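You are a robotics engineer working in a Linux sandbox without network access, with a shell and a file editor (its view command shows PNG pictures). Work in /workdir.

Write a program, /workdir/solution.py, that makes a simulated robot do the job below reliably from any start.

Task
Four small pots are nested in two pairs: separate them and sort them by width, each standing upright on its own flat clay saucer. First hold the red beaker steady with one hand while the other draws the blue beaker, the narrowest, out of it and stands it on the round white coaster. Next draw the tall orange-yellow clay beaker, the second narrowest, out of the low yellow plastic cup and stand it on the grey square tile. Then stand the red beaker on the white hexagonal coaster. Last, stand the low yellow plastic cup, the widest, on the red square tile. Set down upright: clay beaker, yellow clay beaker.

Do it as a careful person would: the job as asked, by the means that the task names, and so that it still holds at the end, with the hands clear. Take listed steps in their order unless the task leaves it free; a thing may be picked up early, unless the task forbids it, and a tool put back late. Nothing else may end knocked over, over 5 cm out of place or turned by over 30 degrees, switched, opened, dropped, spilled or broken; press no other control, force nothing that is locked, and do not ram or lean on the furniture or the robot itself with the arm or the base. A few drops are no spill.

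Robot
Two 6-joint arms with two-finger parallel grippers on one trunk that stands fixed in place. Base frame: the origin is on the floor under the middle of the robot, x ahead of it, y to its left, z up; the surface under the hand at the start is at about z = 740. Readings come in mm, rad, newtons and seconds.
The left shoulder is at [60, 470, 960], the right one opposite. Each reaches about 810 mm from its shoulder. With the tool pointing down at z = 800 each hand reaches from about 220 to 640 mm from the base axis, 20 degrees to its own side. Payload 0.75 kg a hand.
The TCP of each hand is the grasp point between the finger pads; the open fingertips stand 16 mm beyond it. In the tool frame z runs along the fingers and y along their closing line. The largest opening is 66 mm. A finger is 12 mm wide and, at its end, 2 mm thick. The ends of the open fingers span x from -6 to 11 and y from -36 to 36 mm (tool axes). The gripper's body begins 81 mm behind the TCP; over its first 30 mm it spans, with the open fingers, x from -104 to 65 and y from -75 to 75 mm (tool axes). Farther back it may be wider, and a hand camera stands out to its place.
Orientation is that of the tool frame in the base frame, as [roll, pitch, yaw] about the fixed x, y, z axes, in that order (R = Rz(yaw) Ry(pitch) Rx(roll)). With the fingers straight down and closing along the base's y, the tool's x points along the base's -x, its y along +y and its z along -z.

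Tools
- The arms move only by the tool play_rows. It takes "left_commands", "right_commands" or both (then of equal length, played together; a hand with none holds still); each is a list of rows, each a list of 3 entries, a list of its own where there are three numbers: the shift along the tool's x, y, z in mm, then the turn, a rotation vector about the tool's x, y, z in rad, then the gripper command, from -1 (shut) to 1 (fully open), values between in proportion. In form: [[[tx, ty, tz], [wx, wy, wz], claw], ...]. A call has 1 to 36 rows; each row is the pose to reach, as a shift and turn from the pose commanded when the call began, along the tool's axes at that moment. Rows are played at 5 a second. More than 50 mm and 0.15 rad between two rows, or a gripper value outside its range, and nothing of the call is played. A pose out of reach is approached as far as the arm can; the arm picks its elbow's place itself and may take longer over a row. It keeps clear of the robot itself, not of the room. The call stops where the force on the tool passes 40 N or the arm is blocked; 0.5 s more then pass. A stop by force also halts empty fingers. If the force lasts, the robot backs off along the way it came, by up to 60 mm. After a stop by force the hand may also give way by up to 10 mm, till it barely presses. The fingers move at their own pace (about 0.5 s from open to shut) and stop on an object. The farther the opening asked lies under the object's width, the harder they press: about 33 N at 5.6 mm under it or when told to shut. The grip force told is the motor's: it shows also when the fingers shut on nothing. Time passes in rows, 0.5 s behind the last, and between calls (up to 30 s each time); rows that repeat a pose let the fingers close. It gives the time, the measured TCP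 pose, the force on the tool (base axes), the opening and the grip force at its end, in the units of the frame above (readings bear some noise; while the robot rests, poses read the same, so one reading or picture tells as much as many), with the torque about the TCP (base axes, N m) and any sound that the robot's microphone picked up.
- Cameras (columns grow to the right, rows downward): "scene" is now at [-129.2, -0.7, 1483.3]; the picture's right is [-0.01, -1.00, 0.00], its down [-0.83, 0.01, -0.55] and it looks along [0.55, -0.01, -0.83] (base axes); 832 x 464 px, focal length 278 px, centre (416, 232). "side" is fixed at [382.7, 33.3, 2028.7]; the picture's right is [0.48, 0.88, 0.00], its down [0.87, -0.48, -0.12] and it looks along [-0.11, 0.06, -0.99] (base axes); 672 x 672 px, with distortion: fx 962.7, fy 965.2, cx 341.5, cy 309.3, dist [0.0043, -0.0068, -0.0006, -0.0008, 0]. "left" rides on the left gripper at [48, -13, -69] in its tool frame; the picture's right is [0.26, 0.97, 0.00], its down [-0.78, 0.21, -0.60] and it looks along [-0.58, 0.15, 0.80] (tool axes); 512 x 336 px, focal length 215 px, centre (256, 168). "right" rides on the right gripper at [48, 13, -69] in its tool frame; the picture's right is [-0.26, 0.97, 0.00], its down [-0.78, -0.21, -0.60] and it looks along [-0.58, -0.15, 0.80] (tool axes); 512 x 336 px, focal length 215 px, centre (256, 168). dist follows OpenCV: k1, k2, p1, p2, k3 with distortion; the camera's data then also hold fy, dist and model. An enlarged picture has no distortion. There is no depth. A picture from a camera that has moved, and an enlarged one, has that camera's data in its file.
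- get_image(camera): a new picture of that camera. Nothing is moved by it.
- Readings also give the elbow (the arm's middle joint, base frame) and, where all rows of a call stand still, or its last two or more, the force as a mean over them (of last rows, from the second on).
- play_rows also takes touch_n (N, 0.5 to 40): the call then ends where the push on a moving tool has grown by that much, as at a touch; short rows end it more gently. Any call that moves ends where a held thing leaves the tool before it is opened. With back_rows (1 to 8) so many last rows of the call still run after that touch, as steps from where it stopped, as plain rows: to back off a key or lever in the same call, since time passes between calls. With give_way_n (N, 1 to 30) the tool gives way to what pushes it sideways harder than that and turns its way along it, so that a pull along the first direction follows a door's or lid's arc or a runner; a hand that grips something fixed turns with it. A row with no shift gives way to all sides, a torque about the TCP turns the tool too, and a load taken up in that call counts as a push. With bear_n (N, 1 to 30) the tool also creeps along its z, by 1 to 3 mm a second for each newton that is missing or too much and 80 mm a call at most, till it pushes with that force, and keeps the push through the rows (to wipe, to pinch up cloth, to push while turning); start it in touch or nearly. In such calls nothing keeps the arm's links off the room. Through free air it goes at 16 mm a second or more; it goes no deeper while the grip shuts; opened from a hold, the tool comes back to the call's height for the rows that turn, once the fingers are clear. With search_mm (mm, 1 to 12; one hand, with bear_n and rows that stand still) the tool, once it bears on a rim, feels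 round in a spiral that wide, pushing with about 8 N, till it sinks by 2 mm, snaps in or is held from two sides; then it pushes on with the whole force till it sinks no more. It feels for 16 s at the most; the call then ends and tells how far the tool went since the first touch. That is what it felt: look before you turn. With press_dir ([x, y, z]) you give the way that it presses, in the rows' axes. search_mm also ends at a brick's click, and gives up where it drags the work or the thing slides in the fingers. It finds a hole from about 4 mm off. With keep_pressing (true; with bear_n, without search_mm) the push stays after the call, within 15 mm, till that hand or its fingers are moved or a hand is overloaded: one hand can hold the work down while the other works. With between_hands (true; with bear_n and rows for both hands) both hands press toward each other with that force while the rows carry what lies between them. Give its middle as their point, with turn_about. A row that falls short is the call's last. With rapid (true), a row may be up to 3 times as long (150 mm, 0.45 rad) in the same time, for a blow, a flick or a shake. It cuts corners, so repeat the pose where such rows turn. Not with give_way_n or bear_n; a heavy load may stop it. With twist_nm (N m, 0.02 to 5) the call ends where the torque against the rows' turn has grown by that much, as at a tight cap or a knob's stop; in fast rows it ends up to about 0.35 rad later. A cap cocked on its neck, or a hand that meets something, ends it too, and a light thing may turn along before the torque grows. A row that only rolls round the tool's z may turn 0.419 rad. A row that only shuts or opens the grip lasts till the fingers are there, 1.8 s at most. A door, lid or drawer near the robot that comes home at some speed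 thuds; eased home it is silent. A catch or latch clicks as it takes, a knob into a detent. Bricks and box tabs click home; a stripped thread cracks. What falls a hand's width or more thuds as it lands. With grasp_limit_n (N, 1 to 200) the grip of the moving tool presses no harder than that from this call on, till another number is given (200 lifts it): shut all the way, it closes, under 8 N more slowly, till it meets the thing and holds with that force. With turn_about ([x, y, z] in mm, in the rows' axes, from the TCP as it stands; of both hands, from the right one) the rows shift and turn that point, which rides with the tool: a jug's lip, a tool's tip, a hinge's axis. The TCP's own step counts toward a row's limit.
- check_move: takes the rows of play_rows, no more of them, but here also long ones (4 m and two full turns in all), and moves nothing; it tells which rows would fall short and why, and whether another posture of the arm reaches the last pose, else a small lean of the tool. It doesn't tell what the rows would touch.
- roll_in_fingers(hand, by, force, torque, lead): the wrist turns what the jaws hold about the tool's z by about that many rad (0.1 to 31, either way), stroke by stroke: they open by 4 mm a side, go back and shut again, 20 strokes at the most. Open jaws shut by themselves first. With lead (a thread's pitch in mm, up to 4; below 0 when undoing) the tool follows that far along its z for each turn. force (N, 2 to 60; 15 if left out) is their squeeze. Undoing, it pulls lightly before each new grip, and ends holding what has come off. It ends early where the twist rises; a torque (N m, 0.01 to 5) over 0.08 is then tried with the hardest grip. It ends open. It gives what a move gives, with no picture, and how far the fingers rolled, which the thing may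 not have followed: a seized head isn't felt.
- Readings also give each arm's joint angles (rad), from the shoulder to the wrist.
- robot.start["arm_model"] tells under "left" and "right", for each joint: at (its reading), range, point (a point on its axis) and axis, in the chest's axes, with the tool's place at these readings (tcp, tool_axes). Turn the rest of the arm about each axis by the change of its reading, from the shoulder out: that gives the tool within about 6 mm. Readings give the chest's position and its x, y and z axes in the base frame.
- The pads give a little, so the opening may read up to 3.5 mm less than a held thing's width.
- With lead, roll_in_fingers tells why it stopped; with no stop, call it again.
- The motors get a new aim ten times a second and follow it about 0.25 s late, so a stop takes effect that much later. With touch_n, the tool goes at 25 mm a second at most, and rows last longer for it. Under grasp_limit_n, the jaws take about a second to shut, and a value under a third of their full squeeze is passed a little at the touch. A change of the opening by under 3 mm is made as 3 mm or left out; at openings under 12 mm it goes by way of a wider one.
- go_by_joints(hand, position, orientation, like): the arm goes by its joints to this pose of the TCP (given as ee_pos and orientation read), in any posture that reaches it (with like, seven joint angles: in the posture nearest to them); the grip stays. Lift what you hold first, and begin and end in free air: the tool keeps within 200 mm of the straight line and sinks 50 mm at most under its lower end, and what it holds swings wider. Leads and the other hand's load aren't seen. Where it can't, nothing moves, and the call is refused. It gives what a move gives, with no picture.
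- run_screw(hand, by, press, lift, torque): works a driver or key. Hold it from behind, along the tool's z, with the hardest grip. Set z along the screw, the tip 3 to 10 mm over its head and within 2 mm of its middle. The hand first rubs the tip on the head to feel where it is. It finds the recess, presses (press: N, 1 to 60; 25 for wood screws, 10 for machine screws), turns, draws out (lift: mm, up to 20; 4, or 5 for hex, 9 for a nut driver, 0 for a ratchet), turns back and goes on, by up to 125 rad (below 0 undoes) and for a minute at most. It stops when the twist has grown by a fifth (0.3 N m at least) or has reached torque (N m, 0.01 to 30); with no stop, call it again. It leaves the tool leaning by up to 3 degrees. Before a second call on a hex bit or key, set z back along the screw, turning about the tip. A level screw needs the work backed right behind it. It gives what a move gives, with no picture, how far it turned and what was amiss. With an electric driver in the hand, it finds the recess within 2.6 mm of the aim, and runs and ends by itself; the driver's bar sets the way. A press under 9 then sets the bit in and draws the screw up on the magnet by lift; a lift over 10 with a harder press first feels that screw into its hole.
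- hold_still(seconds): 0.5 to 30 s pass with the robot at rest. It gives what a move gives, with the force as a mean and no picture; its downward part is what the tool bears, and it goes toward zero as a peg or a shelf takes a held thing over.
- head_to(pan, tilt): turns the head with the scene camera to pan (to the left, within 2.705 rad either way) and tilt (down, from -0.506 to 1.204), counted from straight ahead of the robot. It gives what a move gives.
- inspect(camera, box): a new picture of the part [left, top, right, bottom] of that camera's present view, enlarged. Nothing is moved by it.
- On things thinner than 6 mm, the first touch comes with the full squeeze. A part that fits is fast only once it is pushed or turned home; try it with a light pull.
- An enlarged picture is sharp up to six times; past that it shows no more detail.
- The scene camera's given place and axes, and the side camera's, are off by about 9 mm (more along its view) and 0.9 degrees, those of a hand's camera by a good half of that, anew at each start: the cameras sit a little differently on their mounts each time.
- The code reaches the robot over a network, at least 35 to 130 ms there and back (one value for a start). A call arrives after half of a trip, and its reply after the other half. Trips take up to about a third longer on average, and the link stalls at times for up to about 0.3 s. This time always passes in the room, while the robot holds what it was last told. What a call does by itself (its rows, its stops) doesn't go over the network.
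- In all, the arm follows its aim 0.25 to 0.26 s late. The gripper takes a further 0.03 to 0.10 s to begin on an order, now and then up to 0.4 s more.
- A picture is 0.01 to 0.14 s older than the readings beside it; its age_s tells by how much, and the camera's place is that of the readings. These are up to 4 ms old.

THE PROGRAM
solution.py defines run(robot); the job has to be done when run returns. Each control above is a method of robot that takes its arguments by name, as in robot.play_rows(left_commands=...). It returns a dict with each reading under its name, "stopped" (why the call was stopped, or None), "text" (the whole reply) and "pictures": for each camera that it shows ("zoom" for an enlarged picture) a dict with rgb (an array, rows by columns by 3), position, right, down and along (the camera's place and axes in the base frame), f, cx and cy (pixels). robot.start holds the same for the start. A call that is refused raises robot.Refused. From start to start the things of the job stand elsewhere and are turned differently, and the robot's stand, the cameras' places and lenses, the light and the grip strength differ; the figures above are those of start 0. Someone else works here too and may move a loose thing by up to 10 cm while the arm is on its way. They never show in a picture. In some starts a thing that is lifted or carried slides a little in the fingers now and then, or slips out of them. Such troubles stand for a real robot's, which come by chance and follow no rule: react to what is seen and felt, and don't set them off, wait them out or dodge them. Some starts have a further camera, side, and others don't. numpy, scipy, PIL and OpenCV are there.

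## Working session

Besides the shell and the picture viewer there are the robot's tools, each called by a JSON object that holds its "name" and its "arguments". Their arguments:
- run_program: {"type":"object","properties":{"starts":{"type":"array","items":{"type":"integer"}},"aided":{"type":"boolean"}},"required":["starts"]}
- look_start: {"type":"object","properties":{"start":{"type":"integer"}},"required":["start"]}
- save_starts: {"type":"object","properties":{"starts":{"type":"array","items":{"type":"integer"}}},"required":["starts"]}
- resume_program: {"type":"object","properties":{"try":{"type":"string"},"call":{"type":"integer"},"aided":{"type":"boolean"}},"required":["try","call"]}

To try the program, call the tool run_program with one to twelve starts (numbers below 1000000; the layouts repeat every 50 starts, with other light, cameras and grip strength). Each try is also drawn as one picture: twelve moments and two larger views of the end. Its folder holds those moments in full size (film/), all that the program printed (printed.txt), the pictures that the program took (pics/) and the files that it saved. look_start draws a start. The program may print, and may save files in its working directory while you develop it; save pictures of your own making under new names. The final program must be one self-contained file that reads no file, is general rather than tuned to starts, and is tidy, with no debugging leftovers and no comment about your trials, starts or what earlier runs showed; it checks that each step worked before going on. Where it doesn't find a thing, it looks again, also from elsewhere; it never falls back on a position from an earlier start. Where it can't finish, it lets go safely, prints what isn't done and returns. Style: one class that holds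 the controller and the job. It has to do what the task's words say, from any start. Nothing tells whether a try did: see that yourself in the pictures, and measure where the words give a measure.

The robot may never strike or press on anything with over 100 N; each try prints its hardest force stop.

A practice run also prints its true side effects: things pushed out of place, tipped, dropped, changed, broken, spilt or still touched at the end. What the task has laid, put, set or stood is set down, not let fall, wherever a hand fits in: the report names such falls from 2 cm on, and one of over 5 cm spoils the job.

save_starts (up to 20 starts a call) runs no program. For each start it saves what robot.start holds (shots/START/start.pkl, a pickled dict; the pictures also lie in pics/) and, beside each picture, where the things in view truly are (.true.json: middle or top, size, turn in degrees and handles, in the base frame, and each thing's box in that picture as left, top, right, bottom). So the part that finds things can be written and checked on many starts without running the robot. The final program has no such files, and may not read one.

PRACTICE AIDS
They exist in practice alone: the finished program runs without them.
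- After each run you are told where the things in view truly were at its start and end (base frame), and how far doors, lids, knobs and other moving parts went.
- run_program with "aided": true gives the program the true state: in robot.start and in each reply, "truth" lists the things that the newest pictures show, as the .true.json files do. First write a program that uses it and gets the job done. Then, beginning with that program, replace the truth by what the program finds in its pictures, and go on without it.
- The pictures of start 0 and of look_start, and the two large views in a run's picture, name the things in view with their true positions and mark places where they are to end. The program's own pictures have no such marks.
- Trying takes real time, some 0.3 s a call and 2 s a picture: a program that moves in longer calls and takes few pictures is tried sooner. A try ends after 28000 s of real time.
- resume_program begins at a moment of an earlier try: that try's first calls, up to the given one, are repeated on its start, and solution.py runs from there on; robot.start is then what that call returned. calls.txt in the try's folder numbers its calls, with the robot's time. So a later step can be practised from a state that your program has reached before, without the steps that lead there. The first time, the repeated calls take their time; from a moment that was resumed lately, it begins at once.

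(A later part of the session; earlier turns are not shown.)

```bash
cd /workdir && sed -n 1,460p sorter.py
```

```text
"""Take two nested pairs of pots apart and stand each pot on its own saucer.

The scene camera gives a top view of the bench. Matching the wood grain in the hand
cameras' pictures against it tells where the hands really are, which calibrates both arms
and all three cameras. Pots and saucers are located by fitting their outlines.
Lengths are in mm, angles in rad, and a pose is a 4 x 4 matrix.
"""
from contextlib import suppress
from itertools import product
from types import SimpleNamespace as Record

import cv2
import numpy as np
from scipy.ndimage import gaussian_filter1d
from scipy.spatial.transform import Rotation

BENCH = 740.0
SAUCER_HEIGHT = 7.0
AREA = np.array([[170, -430], [690, 530]])      # x, y corners of the part of the bench that is mapped
WOOD = np.array([0.17, -0.28])                  # log(red / green), log(blue / green) of the bench
UP = np.array([0.0, 0.0, 1.0])

# profile: (radius, height) pairs; grips: height of the grasp above the foot, when free and when nested;
# floor: thickness of the bottom
POTS = {
    "blue": Record(label="blue beaker", saucer="round", outer="red", grips=(46, 62), floor=6,
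                   profile=[(20, 0), (21.2, 3), (21.9, 68), (20.6, 70.6)]),
    "orange": Record(label="orange-yellow clay beaker", saucer="grey", outer="yellow", grips=(38, 47), floor=6,
                     profile=[(22.6, 0), (24.3, 3), (24.9, 59), (23.7, 61.8)]),
    "red": Record(label="red beaker", saucer="hexagon", outer=None, grips=(29,), floor=6,
                  profile=[(25.3, 0), (26, 3), (27.4, 49), (27.3, 51.5), (26, 53)]),
    "yellow": Record(label="yellow plastic cup", saucer="tile", outer=None, grips=(22,), floor=4,
                     profile=[(28.6, 0), (30.7, 32.5)]),
}
# profile: the edge that shows best, as (radius of the corners, height) pairs
SAUCERS = {
    "round": Record(label="round white coaster", corners=48, profile=[(37.5, 5.8)]),
    "grey": Record(label="grey square tile", corners=4, profile=[(47.8, 5.8)]),
    "hexagon": Record(label="white hexagonal coaster", corners=6, profile=[(37.8, 5.8)]),
    "tile": Record(label="red square tile", corners=4, profile=[(40.5, 0), (40.5, 5.8)]),
}
THINGS = {**POTS, **SAUCERS}

SIDE = {"left": -1, "right": 1}                 # the arms are mirror images of each other
JOINTS = [0, 1, 3, 4, 5, 6]                     # the readings that belong to real joints
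OPEN = 66.0
PAD = np.array([3.0, 0.0, 7.0])                 # middle of the finger pads, in the tool frame
TRAVEL_HEIGHT = BENCH + 160
CARRY_HEIGHT = 28.0                             # over a saucer; leaves room for a pot to slide in the fingers
STANDOFF = 60.0
LIFT = 70.0
STRAIGHT = 0.999                                # cosine of the lean up to which a pot stands straight
LEANS = [([0.0], 1.0), ([np.pi / 2], 0.97), ([0.2, 0.55, 0.9, 1.25], 0.82)]   # standing, lying, leaning: how likely
ROUNDS = 24                                     # looks at the whole bench, each with one step of the job
PATIENCE = 6                                    # troubles in a row at which the job is given up
MIDDLE = np.array([340.0, 20.0, BENCH])         # where both hands reach well
STAND_FRONT, STAND_TOP = 175.0, 835.0           # the robot's own stand
CLUTTER_TOP = BENCH + 100                       # the tools and wares at the back of the bench
HEADINGS = np.radians(np.arange(-180, 180, 10))
TILTS = np.radians([10, 20, 30, 40, 50, 58, 64])
LYING_TILTS = np.radians([30, 40, 50, 58, 64, 77, 90, -40, -50, -58, -77, -90])   # below 0 the hand is rolled over
RISKY = 26.0                                    # cost of a plan from which on a detour is sought
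EASY_TILT = np.radians(30)
FRICTION = np.radians([0.18, 0.2, 0.35, 0.25, 0.22, 0.22])   # lag behind its command at which a joint starts to move
SHOULDER_LOAD = np.radians([0, 1.1, 0, 0, 0, 0])             # the shoulder's sag and further friction at full reach
PLAY = np.radians([0.08, 0.1, 0.12, 0.35, 0.4, 0.25])        # spread of what the readings miss
# x, y, z, radius of balls that cover the gripper, in the tool frame
GRIPPER = np.array(
    [[x, side * y, z, r] for side in (-1, 1)
     for x, y, z, r in ((3, 35, 11, 5), (2, 37, -8, 11), (0, 42, -32, 16), (0, 47, -60, 21))]
    + [[x, y, -99, 21] for x in (-16, 16) for y in (-56, -19, 19, 56)]
    + [[54, -12, -76, 14], [54, 12, -76, 14], [-90, 0, -116, 28], [-50, 0, -125, 25], [0, 0, -150, 38], [0, 0, -200, 45]],
    float)
FINGER_BALLS = 8

# Parts of the calibration vector, and how uncertain it is at first.
SCENE = slice(0, 6)
OFFSET = {"left": slice(6, 12), "right": slice(12, 18)}
SLACK = {"left": slice(18, 24), "right": slice(24, 30)}
MOUNT = {"left": slice(30, 36), "right": slice(36, 42)}
SPREAD = np.r_[10, 10, 14, [0.012] * 3, np.radians([0.8, 0.7, 0.7, 2.5, 2.5, 2.5] * 2), PLAY, PLAY,
               ([5.0] * 3 + [0.005] * 3) * 2]


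class Trouble(Exception):
    """A step did not work out."""


# ---------------------------------------------------------------- geometry

def unit(vector):
    return vector / np.linalg.norm(vector)


def make_pose(position, rotation=np.eye(3)):
    pose = np.eye(4)
    pose[:3, :3], pose[:3, 3] = rotation, position
    return pose


def turn(vector):
    return cv2.Rodrigues(np.asarray(vector, float))[0]


def about_y(angle):
    return turn([0, angle, 0])


def about_z(angle):
    return turn([0, 0, angle])


def turn_between(first, second):
    """Rotation vector, in base axes, from one pose to another."""
    return Rotation.from_matrix(second[:3, :3] @ first[:3, :3].T).as_rotvec()


def small_pose(step):
    return make_pose(step[:3], turn(step[3:]))


def shifted(pose, shift):
    return make_pose(pose[:3, 3] + shift, pose[:3, :3])


def apart(first, second):
    """The distance between two poses, seen from above."""
    return np.linalg.norm(first[:2, 3] - second[:2, 3])


def raised(pose):
    return shifted(pose, UP * max(TRAVEL_HEIGHT - pose[2, 3], 0))


def spun(pose, like):
    """A pose, turned about its own z axis to be as like another as it can."""
    return make_pose(pose[:3, 3], Rotation.align_vectors([pose[:3, 2]], [like[:3, 2]])[0].as_matrix() @ like[:3, :3])


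def place(pose, points):
    return np.asarray(points, float) @ pose[:3, :3].T + pose[:3, 3]


def blend(first, second, share):
    return make_pose(first[:3, 3] + share * (second[:3, 3] - first[:3, 3]),
                     turn(share * turn_between(first, second)) @ first[:3, :3])


def pointing(point, heading, tilt):
    """Tool pose with the pads at a point and the fingers leaning from straight down toward a heading."""
    rotation = about_z(heading) @ about_y(np.pi - tilt)
    return make_pose(point - rotation @ PAD, rotation)


def surface(name):
    """Points whose hull is the shape of a thing, counted from the middle of its foot."""
    angles = np.linspace(0, 2 * np.pi, getattr(THINGS[name], "corners", 48), endpoint=False)
    return np.array([[r * np.cos(a), r * np.sin(a), z] for r, z in THINGS[name].profile for a in angles])


def radius(name):
    return max(r for r, _ in THINGS[name].profile)


def height(name):
    return THINGS[name].profile[-1][1]


def middle(name, pose):
    return place(pose, UP * height(name) / 2)


def leaning(direction, angle):
    """The rotation that leans a pot toward a direction, with its x axis pointing as far down as it can."""
    return about_z(direction) @ about_y(angle)


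def distance_to_pot(name, pose, points):
    local = place(np.linalg.inv(pose), points)
    out = np.hypot(local[..., 0], local[..., 1]) - radius(name)
    over = np.abs(local[..., 2] - height(name) / 2) - height(name) / 2
    return np.hypot(np.maximum(out, 0), np.maximum(over, 0)) + np.minimum(np.maximum(out, over), 0)


def body(tool, opening=OPEN):
    """Balls (x, y, z, radius) that cover a gripper."""
    centres = GRIPPER[:, :3].copy()
    centres[:FINGER_BALLS, 1] -= np.sign(centres[:FINGER_BALLS, 1]) * (OPEN - opening) / 2
    return np.c_[place(tool, centres), GRIPPER[:, 3]]


def ball_gaps(first, second):
    return np.linalg.norm(first[:, None, :3] - second[:, :3], axis=2) - first[:, 3:] - second[:, 3]


def risk(gaps):
    return np.sum((20 / gaps) ** 2) if np.min(gaps) > 4 else np.inf


def clash(first, second):
    """The risk that two grippers, given as balls, meet. The fingers are placed more exactly than the rest."""
    gaps = ball_gaps(first, second)
    fingers = (first[:, 3:] < 20) & (second[:, 3] < 20)
    return risk(np.array([gaps[fingers].min() * 1.5, gaps[~fingers].min() / 2]))


def robust_fit(residuals, start, mean, covariance, scale):
    """Gauss-Newton with a Gaussian prior; residuals far over `scale` count little. Gives value and covariance."""
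    prior = np.linalg.inv(covariance)
    steps = np.diag(np.sqrt(np.diag(covariance)) * 1e-3)
    value = start.copy()
    for _ in range(4):
        errors = residuals(value)
        slopes = np.array([(residuals(value + step) - errors) / step.sum() for step in steps])
        weighted = slopes / (1 + (errors / scale) ** 2)
        information = prior + weighted @ slopes.T
        value -= np.linalg.solve(information, weighted @ errors + prior @ (value - mean))
    return value, np.linalg.inv(information)


# ---------------------------------------------------------------- pictures

def make_view(picture, pose=None):
    if pose is None:
        axes = np.column_stack([picture["right"], picture["down"], picture["along"]])
        pose = make_pose(picture["position"], Rotation.from_matrix(axes).as_matrix())
    return Record(rgb=picture["rgb"], pose=pose, f=float(picture["f"]),
                  centre=np.array([picture["cx"], picture["cy"]]) - 0.5,
                  covered=np.zeros(picture["rgb"].shape[:2], bool), hand=None, doubt=0.0)


def seen_from(view, pose):
    return Record(**{**vars(view), "pose": pose})


def depth(view, points):
    return np.maximum((points - view.pose[:3, 3]) @ view.pose[:3, 2], 1.0)


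def project(view, points):
    local = (points - view.pose[:3, 3]) @ view.pose[:3, :3]
    return view.centre + view.f * local[..., :2] / np.maximum(local[..., 2:], 1.0)


def on_level(view, pixels, z):
    """Where the rays of some pixels meet the level z."""
    rays = (pixels - view.centre) / view.f @ view.pose[:3, :2].T + view.pose[:3, 2]
    return view.pose[:3, 3] + rays * (z - view.pose[2, 3]) / rays[..., 2:]


def sample(image, pixels, outside=0):
    pixels = np.array(pixels, np.float32, ndmin=3)
    return cv2.remap(image.astype(np.float32), pixels[..., 0], pixels[..., 1], cv2.INTER_LINEAR,
                     borderValue=outside)


def pixel_grid(shape):
    return np.dstack(np.meshgrid(np.arange(shape[1], dtype=float), np.arange(shape[0], dtype=float)))


def disc(size):
    return cv2.getStructuringElement(cv2.MORPH_ELLIPSE, (size, size))


def morph(mask, operation, size):
    return cv2.morphologyEx(mask.astype(np.uint8), operation, disc(size)) > 0


def top_view(views):
    """Join views taken from one point into one that looks straight down, at a pixel per mm of bench."""
    eye = views[0].pose[:3, 3]
    rows, columns = AREA[1] - AREA[0]
    top = Record(pose=make_pose(eye, [[0, 1, 0], [1, 0, 0], [0, 0, -1]]), f=eye[2] - BENCH,
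                 centre=(eye[:2] - AREA[0])[::-1], hand=None, doubt=0.0)
    ground = on_level(top, pixel_grid((rows, columns)), BENCH)
    total, weight = np.zeros((rows, columns, 3), np.float32), np.zeros((rows, columns), np.float32)
    for view in views:
        pixels = project(view, ground)
        share = sample(cv2.distanceTransform(np.pad(~view.covered, 1).astype(np.uint8), cv2.DIST_L2, 3)[1:-1, 1:-1],
                       pixels)
        share = np.clip(share - 1, 0, 30) * (depth(view, ground) > 10)
        total += sample(view.rgb, pixels) * share[..., None]
        weight += share
    top.rgb, top.covered = total / np.maximum(weight, 1e-6)[..., None], weight == 0
    return top


def log_tones(rgb):
    smooth = cv2.GaussianBlur(rgb.astype(np.float32), (0, 0), 0.7) + 8
    return np.log(np.dstack([smooth[..., 0] / smooth[..., 1], smooth[..., 2] / smooth[..., 1], smooth.mean(2)]))


def wood_tone(tones, colour):
    """Median tones of the pixels that have about the given colour and are not dark."""
    near = (np.abs(tones[..., :2] - colour) < [0.11, 0.2]).all(-1) & (tones[..., 2] > 4.1)
    return np.median(tones[near], 0) if near.sum() > 500 else np.array([*colour, 4.8])


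def read_colours(view, colour, arms=False):
    """Add to a view: for each thing a signal that falls across its outline, the bare wood, and what is hidden.

    `colour` is that of the wood, and `arms` marks the pixels that may well show the robot.
    """
    tones = log_tones(view.rgb)
    red, blue, light = np.moveaxis(tones - [*colour, wood_tone(tones, colour)[2]], 2, 0).astype(np.float32)
    warm = (red + 0.1 * blue - 0.03) / 0.16
    glare = np.clip((view.rgb[..., 0] - 232.0) / 8, 0, 2) * (blue > -1.1)   # too bright to tell orange from yellow
    signal = {"blue": (blue - red) / 1.1, "red": (red + 0.3 * blue) / 0.55,
              "orange": np.minimum(-blue / 0.6, 0.5 + warm + glare), "yellow": np.minimum(-blue / 0.8, 0.5 - warm)}
    signal = {name: np.clip(value, 0, 1) for name, value in signal.items()}
    view.paint = {name: value > 0.7 for name, value in signal.items()}
    painted = np.any(list(view.paint.values()), 0)
    white = (light + 1.5 * blue) / 0.6
    view.signal = {**signal, "tile": signal["red"], "round": white, "hexagon": white, "grey": light / 0.25}
    view.paint["tile"] = view.paint["red"]
    view.paint["round"] = view.paint["hexagon"] = (white > 0.35) & (blue > 0.08) & ~painted
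    view.paint["grey"] = (np.abs(light) < 0.45) & (np.abs(blue - 0.07) < 0.11) & (red < 0.03)
    robot = (((light < -0.45) & (blue > 0.12)) | (light < np.where(arms, -0.35, -1.0))) & ~painted
    view.hidden = morph(morph(robot, cv2.MORPH_OPEN, 7) | view.covered, cv2.MORPH_DILATE, 5)
    wood = (np.abs(red) < 0.11) & (np.abs(blue) < 0.2) & (light > -0.75) & (light < 0.6)
    view.wood = morph(morph(wood, cv2.MORPH_CLOSE, 3) & ~view.hidden, cv2.MORPH_ERODE, 7)
    view.light = light
    return view


def grain(light, mask):
    """The fine pattern of the masked pixels, at even contrast."""
    mask = mask.astype(np.float32)

    def mean(image, sigma):
        return cv2.GaussianBlur(image * mask, (0, 0), sigma) / (cv2.GaussianBlur(mask, (0, 0), sigma) + 1e-4)

    detail = mean(light, 1.0) - mean(light, 5.0)
    return detail * mask / np.sqrt(mean(detail ** 2, 12.0) + 2e-5)


def match_patches(pattern, mask, reference, half, reach):
    """Pixels of patches in a pattern, and where each fits the reference best, to a fraction of a pixel."""
    pairs = []
    for row, column in product(*(range(half, size - half, half) for size in mask.shape)):
        window = np.s_[row - half:row + half, column - half:column + half]
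        if not mask[row, column] or mask[window].mean() < 0.7:
            continue
        top, left = max(row - half - reach, 0), max(column - half - reach, 0)
        scores = cv2.matchTemplate(reference[top:row + half + reach, left:column + half + reach], pattern[window],
                                   cv2.TM_CCORR) / ((pattern[window] ** 2).sum() + 1e-6)
        i, j = np.unravel_index(scores.argmax(), scores.shape)
        if scores[i, j] > 0.3 and 0 < i < scores.shape[0] - 1 and 0 < j < scores.shape[1] - 1:
            peak = [(a - c) / (2 * (a - 2 * b + c) - 1e-9) for a, b, c in (scores[i, j - 1:j + 2], scores[i - 1:i + 2, j])]
            pairs.append([column, row, left + half + j + peak[0], top + half + i + peak[1]])
    pairs = np.array(pairs, float).reshape(-1, 4)
    return pairs[:, :2].copy(), pairs[:, 2:].copy()


def outline(view, points, count):
    """Evenly spaced points round the outline of a convex body, and their outward normals in the picture."""
    pixels = project(view, points)
    first = cv2.convexHull(pixels.astype(np.float32), returnPoints=False)[:, 0]
    second = np.roll(first, -1)
    edges = pixels[second] - pixels[first]
    lengths = np.linalg.norm(edges, axis=1) + 1e-9
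    ends = np.cumsum(lengths)
    marks = (np.arange(count) + 0.5) * ends[-1] / count
    index = np.searchsorted(ends, marks)
    back = ((ends[index] - marks) / lengths[index])[:, None]
    normals = (edges / lengths[:, None])[index][:, ::-1] * [1, -1]
    return points[first[index]] * back + points[second[index]] * (1 - back), normals


def find_edges(signal, pixels, normals, scale, reach):
    """Where along each normal the signal falls most steeply (in mm, at `scale` pixels per mm), and by how much."""
    offsets = np.arange(-reach - 2, reach + 2.01, 0.25)
    profiles = sample(signal, pixels[:, None] + (normals * scale[:, None])[:, None] * offsets[:, None])
    falls = -gaussian_filter1d(profiles, 3, axis=1, order=1)[:, 8:-8] * 10
    best = (falls * np.exp(-0.5 * (offsets[8:-8] / (1.2 * reach)) ** 2)).argmax(1)
    return offsets[8:-8][best], falls[np.arange(len(best)), best]


def finger_outline(side, width):
    """Corners of a finger's end as the hand camera sees it, from its back over the tip to its pad."""
    corners = np.array([[12.1, 10.1, -4.16], [8.55, 0.16, 15.84], [-1.9, 0.16, 15.84], [-12.05, 2.81, -14.16]])
    return (corners + [0, width / 2, 0]) * [1, side, 1]


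class PotSorter:
    """Holds the robot, what is known of the bench, and the job."""

    def __init__(self, robot):
        self.robot = robot
        self.readings = robot.start
        self.arms = {hand: self.read_arm(hand) for hand in SIDE}
        self.calibration, self.covariance = np.zeros(len(SPREAD)), np.diag(SPREAD ** 2)
        self.calibrated = False
        self.wood = {camera: WOOD for camera in ("scene", *SIDE)}
        self.scene = None       # the scene camera's whole view, with its pose as read
        self.map = None         # top view of the bench that the hand pictures are matched against
        self.bench = None       # the newest top view
        self.poses = {}         # pose of the foot of each thing that has been found
        self.placed = set()     # the pots that were last set down rather than dropped

    # ------------------------------------------------------------ the arms

    def read_arm(self, hand):
        model = self.readings["arm_model"][hand]
        points = np.array(model["point"]) + self.readings["chest position"]
        upper = points[3] - points[1]
        lean = np.arctan2(upper[:2] @ np.cross(model["axis"][1], UP)[:2], upper[2]) - model["at"][1]
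        side = SIDE[hand]
        axes = Rotation.from_matrix([[-0.256 * side, -0.776, -0.577], [0.967, -0.205 * side, -0.153 * side],
                                     [0, -0.597, 0.802]]).as_matrix()
        return Record(shoulder=points[1], upper=np.linalg.norm(upper), lean=lean,
                      forearm=np.linalg.norm(points[5] - points[3]),
                      hand=np.linalg.norm(np.subtract(model["tcp"], model["point"][5])),
                      limits=np.array(model["range"])[JOINTS], camera=make_pose([47.8, 12.7 * side, -69.5], axes),
                      opening=OPEN, load=None, grip=None, rescues=0)

    def joints(self, hand):
        return np.array(self.readings[hand + "_joint angles"])[JOINTS]

    def bias(self, hand, calibration=None):
        """What has to be added to the joint readings to get the true angles."""
        calibration = self.calibration if calibration is None else calibration
        return calibration[OFFSET[hand]] + calibration[SLACK[hand]]

    def forward(self, hand, q):
        """Tool pose and elbow position for joint angles."""
        arm, side = self.arms[hand], SIDE[hand]
        waist = about_z(side * q[0])
        elbow = arm.shoulder + waist @ about_y(q[1] + arm.lean) @ UP * arm.upper
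        forearm = waist @ about_y(q[1] + q[2])
        tool = forearm @ about_z(side * q[3]) @ about_y(q[4]) @ about_z(side * q[5])
        return make_pose(elbow + forearm[:, 2] * arm.forearm + tool[:, 2] * arm.hand, tool), elbow

    def inverse(self, hand, pose):
        """Joint angles, elbow up and wrist bent down, for a tool pose or the nearest one within reach."""
        arm, side = self.arms[hand], SIDE[hand]
        wrist = pose[:3, 3] - pose[:3, 2] * arm.hand - arm.shoulder
        cosine = (wrist @ wrist - arm.upper ** 2 - arm.forearm ** 2) / (2 * arm.upper * arm.forearm)
        bend = np.arccos(np.clip(cosine, -1, 1))
        upper = (np.arctan2(np.hypot(*wrist[:2]), wrist[2])
                 - np.arctan2(arm.forearm * np.sin(bend), arm.upper + arm.forearm * np.cos(bend)))
        heading = np.arctan2(wrist[1], wrist[0])
        rest = (about_z(heading) @ about_y(upper + bend)).T @ pose[:3, :3]
        return np.array([side * heading, upper - arm.lean, bend + arm.lean, side * np.arctan2(rest[1, 2], rest[0, 2]),
                         np.arccos(np.clip(rest[2, 2], -1, 1)), side * np.arctan2(rest[2, 1], -rest[2, 0])])

    def tool(self, hand, calibration=None):
        """Where the tool truly is."""
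        return self.forward(hand, self.joints(hand) + self.bias(hand, calibration))[0]

    def play(self, hand, targets):
        """Run an arm through joint readings.

        The commands lead each joint by what its friction takes, and end without that lead, so that it doesn't creep on.
        """
        def load(q):
            return SHOULDER_LOAD * (0.77 * np.sin(q[1] + arm.lean) + 0.38 * np.sin(q[1] + q[2]))

        arm, before = self.arms[hand], self.joints(hand)
        commands, last, lead = [], before, np.zeros(6)
```

```bash
cd /workdir && sed -n 460,900p sorter.py
```

```text
        commands, last, lead = [], before, np.zeros(6)
        for q in targets + targets[-1:] * 2:
            friction = FRICTION + load(q)
            lead = np.clip(lead + np.clip(10 * (q - last), -0.025, 0.025), -friction, friction)
            commands.append(q - load(q) + lead)
            last = q
        origin = np.linalg.inv(self.forward(hand, before - load(before))[0])
        rows = [origin @ self.forward(hand, q)[0] for q in commands + [last - load(last)]]
        rows = [[row[:3, 3].tolist(), turn_between(np.eye(4), row).tolist(), 2 * arm.opening / OPEN - 1] for row in rows]
        self.readings = self.robot.play_rows(**{hand + "_commands": rows})
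        self.loosen(hand, np.linalg.norm(self.joints(hand) - before))
        if self.readings["stopped"]:
            raise Trouble(f"the {hand} arm was stopped: {self.readings['stopped']}")

    def loosen(self, hand, travel):
        """The farther an arm has moved, the less is known of the slack in its joints."""
        kept = np.ones(len(self.calibration))
        kept[SLACK[hand]] = np.exp(-travel / 0.8)
        self.calibration *= kept
        self.covariance *= np.outer(kept, kept)
        self.covariance[SLACK[hand], SLACK[hand]] += np.diag(PLAY ** 2 * (1 - kept[SLACK[hand]] ** 2))

    def between(self, hand, first, second, shares):
        """Poses on the straight line between two. Where the shortest turn would jerk a joint, all turn evenly instead."""
        start, end = self.inverse(hand, first), self.inverse(hand, second)
        poses = [blend(first, second, share) for share in shares]
        if np.abs(end - start).max() > 1.5:
            shortest = [self.inverse(hand, blend(first, second, share)) for share in np.linspace(0, 1, 9)]
            if np.abs(np.diff(shortest, axis=0)).max() > 0.7:
                for pose, share in zip(poses, shares):
                    pose[:3, :3] = self.forward(hand, start + share * (end - start))[0][:3, :3]
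        return poses

    def route(self, hand, first, second, speed):
        """Poses a row apart from one pose to another, easing in and out."""
        coarse = self.between(hand, first, second, np.linspace(0, 1, 9))
        angle = 8 * max(np.linalg.norm(turn_between(*pair)) for pair in zip(coarse, coarse[1:]))
        seconds = max(np.linalg.norm(second[:3, 3] - first[:3, 3]) / speed, angle / 0.4)
        shares = np.linspace(0, 1, int(seconds * 5) + 2)[1:]
        return self.between(hand, first, second, shares - 0.03 * np.sin(2 * np.pi * shares))

    def move(self, hand, *poses, speed=120.0):
        """Go straight from pose to pose."""
        path = [step for pair in zip([self.tool(hand), *poses], poses) for step in self.route(hand, *pair, speed)]
        targets = [self.inverse(hand, pose) - self.bias(hand) for pose in path]
        for part in np.array_split(targets, len(targets) // 33 + 1):
            self.play(hand, list(part))

    def settle(self, hand, pose):
        """Work off what friction has left of the way to a pose; the last bit with the wrist, which sticks least."""
        wrist = make_pose(-self.arms[hand].hand * UP)
        for _ in range(6):
            tool = self.tool(hand)
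            error = (pose[:3, 3] - tool[:3, 3]) @ tool[:3, :3]
            if (np.abs(error) < [1.2, 0.7, 3.0]).all():
                return
            target = pose
            if (np.abs(error) < [6.0, 5.0, 3.0]).all():
                target = tool @ wrist @ make_pose(0, turn(np.cross(UP, error) / -wrist[2, 3])) @ np.linalg.inv(wrist)
            self.play(hand, [self.inverse(hand, target) - self.bias(hand)])

    def set_fingers(self, hand, opening):
        self.arms[hand].opening = opening
        self.readings = self.robot.play_rows(**{hand + "_commands": [[[0, 0, 0], [0, 0, 0], 2 * opening / OPEN - 1]] * 5})

    def travel(self, hand, pose):
        """Go to a pose by way of a height at which nothing on the bench can be met."""
        self.move(hand, raised(self.tool(hand)), raised(pose), pose)

    def park(self, hand):
        """Put a hand aside, out of the scene camera's view of the bench."""
        pose = self.parking(hand)
        if np.linalg.norm(self.tool(hand)[:3, 3] - pose[:3, 3]) > 30:
            self.travel(hand, pose)

    # ------------------------------------------------------------ the cameras

    def zoom(self, point, focal):
        """An enlarged scene picture round a point."""
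        size = np.array(self.scene.rgb.shape[1::-1])
        half = size / 2 * self.scene.f / focal
        centre = np.clip(project(self.scene, np.asarray(point, float)), half, size - half)
        box = np.r_[centre - half, centre + half].round().astype(int).tolist()
        view = make_view(self.robot.inspect(camera="scene", box=box)["pictures"]["zoom"])
        return seen_from(view, view.pose @ small_pose(self.calibration[SCENE]))

    def read_scene(self, view):
        """Read the colours of a view of the scene camera, minding where the arms are in it."""
        arms = np.zeros(view.covered.shape, np.uint8)
        for hand, arm in self.arms.items():
            tool, elbow = self.forward(hand, self.joints(hand) + self.bias(hand))
            forearm = np.linspace(place(tool, -arm.hand * UP), elbow, 15)
            for ball in np.r_[body(tool, self.readings[hand + "_width"]), np.c_[forearm, np.full(15, 30)]]:
                size = (ball[3] + 5) * view.f / depth(view, ball[:3])
                cv2.circle(arms, project(view, ball[:3]).astype(int).tolist(), int(size), 1, -1)
        return read_colours(view, self.wood["scene"], arms)

    def bench_view(self):
        """A top view of the whole bench."""
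        (near, right), (far, left) = AREA
        spots = product(near + (far - near) * np.array([0.26, 0.66]), right + (left - right) * np.array([0.27, 0.73]))
        view = top_view([self.zoom([x, y, BENCH], 1350) for x, y in spots])
        self.wood["scene"] = wood_tone(log_tones(view.rgb), self.wood["scene"])[:2]
        return self.read_scene(view)

    def camera(self, hand, calibration=None):
        calibration = self.calibration if calibration is None else calibration
        return self.tool(hand, calibration) @ self.arms[hand].camera @ small_pose(calibration[MOUNT[hand]])

    def hand_view(self, hand):
        """A hand camera's picture, placed by the wood grain in it where enough of that shows."""
        view = make_view(self.robot.get_image(camera=hand)["pictures"][hand], self.camera(hand))
        for side in (-1, 1):
            corners = project(view, place(self.tool(hand), finger_outline(side, self.readings[hand + "_width"])))
            corners[[0, 3]] += 12 * (corners[[0, 3]] - corners[[1, 2]])
            view.covered |= cv2.fillPoly(np.zeros(view.covered.shape, np.uint8), [corners.astype(np.int32)], 1) > 0
        read_colours(view, self.wood[hand])
        view.matched = self.match_grain(hand, view)
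        view.hand, view.doubt = hand, 1.0 if view.matched else 4.0
        return seen_from(view, self.camera(hand))

    def match_grain(self, hand, view):
        """Improve the calibration so that the bench in a hand picture lies on the map. Tells whether it did."""
        def map_points(pixels, calibration):
            correction = self.scene.pose @ small_pose(calibration[SCENE]) @ np.linalg.inv(self.scene.pose)
            return on_level(seen_from(self.map, correction @ self.map.pose), pixels, BENCH)

        def residuals(calibration):
            gap = on_level(seen_from(view, self.camera(hand, calibration)), pixels, BENCH) - map_points(found, calibration)
            return (gap[:, :2] / noise).ravel()

        estimate, grid = self.calibration, pixel_grid(self.map.wood.shape)
        rough = np.trace(self.covariance[OFFSET[hand], OFFSET[hand]]) > np.radians(2) ** 2
        for half, reach, scale in [(20, 45, 4.0), (16, 10, 2.0), (14, 3, 1.0)][0 if rough else 1:]:
            placed, ground = seen_from(view, self.camera(hand, estimate)), map_points(grid, estimate)
            distance = np.linalg.norm(ground - placed.pose[:3, 3], axis=2)
            blur = depth(placed, ground) * distance / (view.f * (placed.pose[2, 3] - BENCH))
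            source = project(placed, ground)
            mask = (sample(view.wood, source) > 0.9) & (depth(placed, ground) > 10) & (blur < 3.5)
            patches, found = match_patches(grain(sample(view.light, source), mask), mask, self.map.grain, half, reach)
            if len(patches) < 12:
                return False
            if reach > 3:
                agree = cv2.estimateAffine2D(patches, found, ransacReprojThreshold=scale + 1, maxIters=3000)[1][:, 0] > 0
                patches, found = patches[agree], found[agree]
            columns, rows = patches.astype(int).T
            pixels, noise = source[rows, columns], np.outer(distance[rows, columns] / 200 + 0.3, [0.5, 1.0])
            estimate, covariance = robust_fit(residuals, estimate, self.calibration, self.covariance, scale)
        close = (np.abs(residuals(estimate)).reshape(-1, 2) < 1.2).all(1)
        if close.sum() < 12 or close.mean() < 0.6:
            return False
        self.calibration, self.covariance = estimate, covariance
        return True

    def match_fingers(self, hand, views):
        """Find how a hand camera sits on its mount from the outline of the open fingers. Tells whether it did."""
        def mounted(calibration):
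            return seen_from(views[0], self.arms[hand].camera @ small_pose(calibration[MOUNT[hand]]))

        def residuals(calibration):
            return ((project(mounted(calibration), points) - edges) * normals).sum(1)[strong] / 1.5

        points, along = [], []
        for side in (-1, 1):
            corners = finger_outline(side, OPEN)
            for first, second, count in zip(corners, corners[1:], (14, 6, 16)):
                points += [first + share * (second - first) for share in np.linspace(0.2, 0.8, count)]
                along += [side * (second - first) / 100] * count
        points, along = np.array(points), np.array(along)
        light = np.mean([view.rgb.mean(2) for view in views], 0)
        dark = -light / np.percentile(light, 80)
        estimate, view = self.calibration.copy(), mounted(self.calibration)
        normals = (project(view, points + along) - project(view, points))[:, ::-1] * [-1, 1]
        normals /= np.linalg.norm(normals, axis=1)[:, None]
        shifts = np.array(list(product(np.arange(-15, 15.1, 1.5), repeat=3)))
        tried = project(view, points - shifts[:, None] @ view.pose[:3, :3].T)
        contrast = np.minimum(sample(dark, tried - 4 * normals) - sample(dark, tried + 4 * normals), 0.3)
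        estimate[MOUNT[hand]][:3] += shifts[contrast.sum(1).argmax()]
        for reach in (3.0, 2.0, 1.0):
            pixels = project(mounted(estimate), points)
            offsets, falls = find_edges(dark, pixels, normals, np.full(len(points), 2.0), reach)
            edges, strong = pixels + 2 * offsets[:, None] * normals, falls > 0.12
            estimate, covariance = robust_fit(residuals, estimate, self.calibration, self.covariance, reach)
        if (np.abs(residuals(estimate)) < 0.7).sum() < 0.7 * len(points):
            return False
        self.calibration, self.covariance = estimate, covariance
        return True

    def calibrate(self):
        """Map the bench, then let each hand look at it from several postures."""
        self.calibration, self.covariance = np.zeros(len(SPREAD)), np.diag(SPREAD ** 2)
        self.readings = self.robot.head_to(pan=0.08, tilt=0.95)
        self.scene = make_view(self.robot.get_image(camera="scene")["pictures"]["scene"])
        self.map = self.bench_view()
        self.map.grain = grain(self.map.light, self.map.wood)
        postures = [(340, 200, 0.0, 0.0), (380, 150, 1.4, 0.3), (340, 80, 0.9, 0.6), (400, 130, -0.4, -0.1),
                    (330, 140, 0.5, 0.0), (420, 220, 1.2, 0.2), (300, 100, 0.2, 0.3)]
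        for hand, side in SIDE.items():
            views = []
            for x, aside, heading, tilt in postures:
                self.travel(hand, pointing(np.array([x, 40 - side * aside, TRAVEL_HEIGHT]), side * heading, tilt))
                views.append(self.hand_view(hand))
                if len(views) == 1:
                    self.wood[hand] = wood_tone(log_tones(views[0].rgb), WOOD)[:2]
                if sum(view.matched for view in views) >= 4 and self.match_fingers(hand, views):
                    break
            else:
                raise Trouble(f"the {hand} hand could not be calibrated")
            self.park(hand)
        self.calibrated = True

    # ------------------------------------------------------------ finding things

    def visible(self, name, view, points, normals):
        """Which points of a thing's outline a view shows."""
        pixels, scale = project(view, points), view.f / depth(view, points)
        probes = pixels[:, None] + (normals * scale[:, None])[:, None] * np.array([[-2.5], [0], [2.5]])
        clear = (sample(view.hidden, probes, 1) < 0.5).all(1)
        foreign = np.any([view.paint[pot] for pot in POTS], 0) & ~view.paint[name]
        clear &= sample(foreign, probes)[:, 0] < 0.5
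        behind = on_level(view, probes[:, 2], BENCH + SAUCER_HEIGHT)
        for other in SAUCERS.keys() & self.poses.keys() - {name}:
            if view.paint[other] is view.paint[name]:
                clear &= ((np.linalg.norm(behind - self.poses[other][:3, 3], axis=1) > radius(other) + 5)
                          | (sample(view.paint[other], probes)[:, 2] < 0.5))
        toward = view.pose[:3, 3] - points
        toward /= np.linalg.norm(toward, axis=1)[:, None]
        rays = points[:, None] + toward[:, None] * np.arange(0, 150, 1.5)[:, None]
        rays = np.where(((rays - view.pose[:3, 3]) * toward[:, None]).sum(2)[..., None] < 0, rays, view.pose[:3, 3])
        for other in POTS.keys() & self.poses.keys() - {name}:
            clear &= distance_to_pot(other, self.poses[other], rays).min(1) > 1.5
        return clear

    def fit(self, name, pose, views, spread, reach=10.0):
        """Fit a thing's outline in some views, from a pose that is uncertain by `spread` (shifts, then turns).

        Gives the pose, how many outlines' worth of it the views show, which share of that lies on edges,
        and the nudge that makes a hand's view agree with the others.
        """
        def moved(step):
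            return make_pose(pivot + step[:3], turn(step[3:6])) @ shifted(pose, -pivot)

        def nudged(view, step):
            return seen_from(view, shifted(view.pose, view.doubt * step[6:]))

        def residuals(step):
            return np.concatenate([((project(nudged(view, step), place(moved(step), local)) - edges) * weights).sum(1)
                                   for view, local, edges, weights in matches]) / noise

        step, count, noise, shape, pivot = np.zeros(9), 96, 3.0, surface(name), middle(name, pose)
        prior = np.diag(np.r_[np.maximum(spread, 1e-5), 1, 1, 1] ** 2)
        for reach in (reach, reach * 0.6, 3.0, 2.0, 2.0):
            matches, shown = [], 0
            for view in views:
                placed = nudged(view, step)
                points, normals = outline(placed, place(moved(step), shape), count)
                clear = self.visible(name, placed, points, normals)
                if not clear.any():
                    continue
                points, normals = points[clear], normals[clear]
                pixels, scale = project(placed, points), view.f / depth(placed, points)
                offsets, falls = find_edges(view.signal[name], pixels, normals, scale, reach)
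                inside = sample(view.paint[name], pixels + ((offsets - 2.5) * scale)[:, None] * normals)[0] > 0.3
                good = (falls > 0.25) & (inside | (name in SAUCERS))
                matches.append((view, place(np.linalg.inv(moved(step)), points[good]),
                                (pixels + (offsets * scale)[:, None] * normals)[good], (normals / scale[:, None])[good]))
                shown += clear.sum()
            if sum(len(match[1]) for match in matches) < 6:
                return Record(pose=pose, shown=shown / count, support=0.0, nudge=np.zeros(3))
            step = robust_fit(residuals, step, np.zeros(9), prior, reach / 2 / noise)[0]
        return Record(pose=moved(step), shown=shown / count, nudge=step[6:],
                      support=(np.abs(residuals(step)) * noise < 1.5).sum() / shown)

    def fit_resting(self, name, pose, views, reach=10.0):
        """Fit a thing at rest. Unless it leans, it can only have slid or turned on the bench."""
        if pose[2, 2] > STRAIGHT:
            spread = [12, 12, 0, 0, 0, 0.2 * (name in SAUCERS)]
        elif abs(pose[2, 2]) < 0.01:
            spread = [12, 12, 3, 0, 0, 0.2]
        else:
            spread = [12, 12, 4, 0.15, 0.15, 0.15]
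        return self.fit(name, pose, views, spread, reach)

    def adopt(self, name, result, views):
        """Take over what a fit has found."""
        self.poses[name] = result.pose
        for view in views:
            if view.hand:
                tool = self.tool(view.hand)
                self.calibration[SLACK[view.hand]] += (self.inverse(view.hand, shifted(tool, view.doubt * result.nudge))
                                                       - self.inverse(view.hand, tool))
                view.pose = self.camera(view.hand)

    def best_spots(self, name, pose, view, box, count):
        """Slide a thing's outline over a box (left, top, right, bottom) of a top view; the best poses and scores."""
        points, normals = outline(view, place(pose, surface(name)), 48)
        anchor, margin = project(view, pose[:3, 3]), 150
        signal = np.pad(np.where(view.hidden, np.nan, view.signal[name]), margin, constant_values=np.nan)
        left, top = np.maximum(box[:2], 0).astype(int) + margin
        right, bottom = np.minimum(box[2:], view.hidden.shape[::-1]).astype(int) + margin
        scores = 0
        for offset, normal in zip(project(view, points) - anchor, normals):
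            inner, outer = (signal[top + j:bottom + j:2, left + i:right + i:2] for i, j in
                            np.clip(offset + [-2.5 * normal, 2.5 * normal], -margin, margin).round().astype(int))
            scores = scores + np.nan_to_num(np.clip(inner - outer, -0.3, 0.6))
        scores, spots = np.array(scores, np.float32), []
        for _ in range(count * (scores.size > 0)):
            row, column = np.unravel_index(scores.argmax(), scores.shape)
            pixel = np.array([left + 2 * column, top + 2 * row], float) - margin
            spots.append((scores[row, column], make_pose(on_level(view, pixel, pose[2, 3]), pose[:3, :3])))
            scores[max(row - 10, 0):row + 10, max(column - 10, 0):column + 10] = -np.inf
        return spots

    def attitudes(self, name, pixel, view, leans):
        """Poses of a pot at rest with its middle at a pixel and its axis leaning any way by one of some angles."""
        poses = [make_pose(0, leaning(direction, lean)) for lean in leans
                 for direction in np.linspace(0, 2 * np.pi, 1 + int(15 * np.sin(lean) ** 0.7), endpoint=False)]
        point = on_level(view, pixel, BENCH + 30)
        return [self.grounded(name, shifted(pose, point - middle(name, pose)), view) for pose in poses]

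    def guesses(self, name, view, leans):
        """Likely poses of a thing in a top view."""
        spots = []
        if name in SAUCERS:
            for angle in np.arange(0, 2 * np.pi / SAUCERS[name].corners, 0.14):
                pose = make_pose([*AREA.mean(0), BENCH], about_z(angle))
                spots += self.best_spots(name, pose, view, np.r_[0, 0, view.hidden.shape[::-1]], 3)
        else:
            _, _, stats, blobs = cv2.connectedComponentsWithStats(morph(view.paint[name], cv2.MORPH_OPEN, 3).astype(np.uint8))
            for blob in blobs[1:][stats[1:, cv2.CC_STAT_AREA] > 120]:
                for pose in self.attitudes(name, blob, view, leans):
                    anchor = project(view, pose[:3, 3])
                    spots += self.best_spots(name, pose, view, np.r_[anchor - 70, anchor + 70], 2)
        return [pose for _, pose in sorted(spots, key=lambda spot: -spot[0])[:8]]

    def grounded(self, name, pose, view):
        """A pot's pose, slid along the line of sight till the pot rests on what is under it."""
        level = BENCH
        if pose[2, 2] > STRAIGHT:
            level += SAUCER_HEIGHT * any(apart(pose, self.poses[saucer]) < 30 for saucer in SAUCERS if saucer in self.poses)
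        outer = POTS[name].outer
        if pose[2, 2] > 0.9 and outer in self.poses and self.upright(outer) and apart(pose, self.poses[outer]) < 9:
            level = self.poses[outer][2, 3] + POTS[outer].floor
        level += pose[2, 3] - place(pose, surface(name))[:, 2].min()
        return make_pose(on_level(view, project(view, pose[:3, 3]), level), pose[:3, :3])

    def filled(self, name, pose, view):
        """The share of the visible inside of a thing's outline that has its colour."""
        points = outline(view, place(pose, surface(name)), 32)[0]
        points = np.vstack([points.mean(0) + share * (points - points.mean(0)) for share in (0.3, 0.55, 0.8)])
        clear = self.visible(name, view, points, np.zeros((len(points), 2)))
        return sample(view.paint[name], project(view, points))[0][clear].mean() if clear.sum() > 5 else 1.0

    def candidates(self, name, view):
        """Places where a top view may show a thing, with scores.

        It speaks for a pot if it stands in another or on a saucer. Pots that lean or lie count only if none stands.
        """
        found = []
        for leans, weight in LEANS:
            for pose in self.guesses(name, view, leans):
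                result = self.fit_resting(name, pose, [view], 5.0)
                score = weight * result.support * min(result.shown / 0.6, 1) * self.filled(name, result.pose, view) ** 0.5
                if result.support > 0.6 and result.shown > 0.3 and score > 0.4:
                    if name in POTS and leans == [0] and self.grounded(name, result.pose, view)[2, 3] > BENCH + 1:
                        score += 0.25
                    found.append(Record(name=name, pose=result.pose, score=score))
            if name in SAUCERS or any(candidate.score > 0.85 for candidate in found):
                break
        return found

    def search(self, view):
        """Look for all that is missing in a top view, the outer pots first. No two saucers can lie at one place."""
        for names in (("red", "yellow"), ("blue", "orange"), SAUCERS):
            found = [candidate for name in names if name not in self.poses for candidate in self.candidates(name, view)]
            for best in sorted(found, key=lambda candidate: -candidate.score):
                taken = any(apart(best.pose, self.poses[other]) < 45 for other in SAUCERS if other in self.poses)
                if best.name not in self.poses and not (taken and best.name in SAUCERS):
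                    self.poses[best.name] = best.pose

    def track(self, name, views):
        """Correct the pose of a thing at rest. Tells whether it is still about where it was."""
        result = self.fit_resting(name, self.poses[name], views)
        if result.shown > 0.12 and result.support < 0.55:
            return False
        if result.shown > 0.3:
            self.adopt(name, result, views)
        return True

    def resting(self):
        """The names of the things that have been found and are not being carried, outer pots first."""
        carried = [arm.load for arm in self.arms.values()]
        return [name for name in (*reversed(POTS), *SAUCERS) if name in self.poses and name not in carried]

    def update(self, view):
        """Check everything against a top view, and search it for what has moved or is missing."""
        for name in self.resting():
            loaded = name in SAUCERS and any(apart(self.poses[name], self.poses[pot]) < 15 for pot in POTS if pot in self.poses)
            if not self.track(name, [view]) and not loaded:
                del self.poses[name]
        self.search(view)
        for name in self.resting() * 2:
            if name in POTS:
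                self.poses[name] = self.grounded(name, self.poses[name], view)
            self.track(name, [view])

    def missing(self):
        return [name for name in THINGS if name not in self.poses]

    def survey(self):
        """Find everything on the bench, from above and, for what doesn't show there, with the hand cameras."""
        self.bench = self.bench_view()
        self.update(self.bench)
        for hand, side in SIDE.items():
            for x, aside, heading in ((260, 300, 0.0), (330, 200, 1.2), (260, 40, 0.0), (330, 120, 2.0), (340, 200, -0.8)):
                if self.missing():
                    self.travel(hand, pointing(np.array([x, 40 - side * aside, TRAVEL_HEIGHT + 40]), side * heading, 0.0))
                    self.search(read_colours(top_view([self.hand_view(hand)]), self.wood[hand]))
            self.park(hand)
        if self.missing():
            raise Trouble("could not find the " + " and the ".join(THINGS[name].label for name in self.missing()))

    def look(self, hand, name):
        """Views of a thing from a hand's camera and from the scene camera."""
        near = self.hand_view(hand)
        arm = self.arms[hand]
        if arm.load:
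            self.poses[arm.load] = self.tool(hand) @ arm.grip
        return [near, self.read_scene(self.zoom(middle(name, self.poses[name]), 1650))]

    def hollowness(self, name, pose, views):
        """How clearly some views show a mouth, rather than a flat bottom, at the end of a pot that is taken for its top.

        On the camera's side of a mouth one looks deep into the pot, where it is dark.
        """
        def shade(shares):
            points = [end + share * radius(name) * turn(angle * axis) @ nearer
                      for share in shares for angle in np.linspace(-0.8, 0.8, 9)]
            return np.median(sample(view.light, project(view, np.array(points)), np.nan))

        evidence, axis = 0.0, pose[:3, 2]
```

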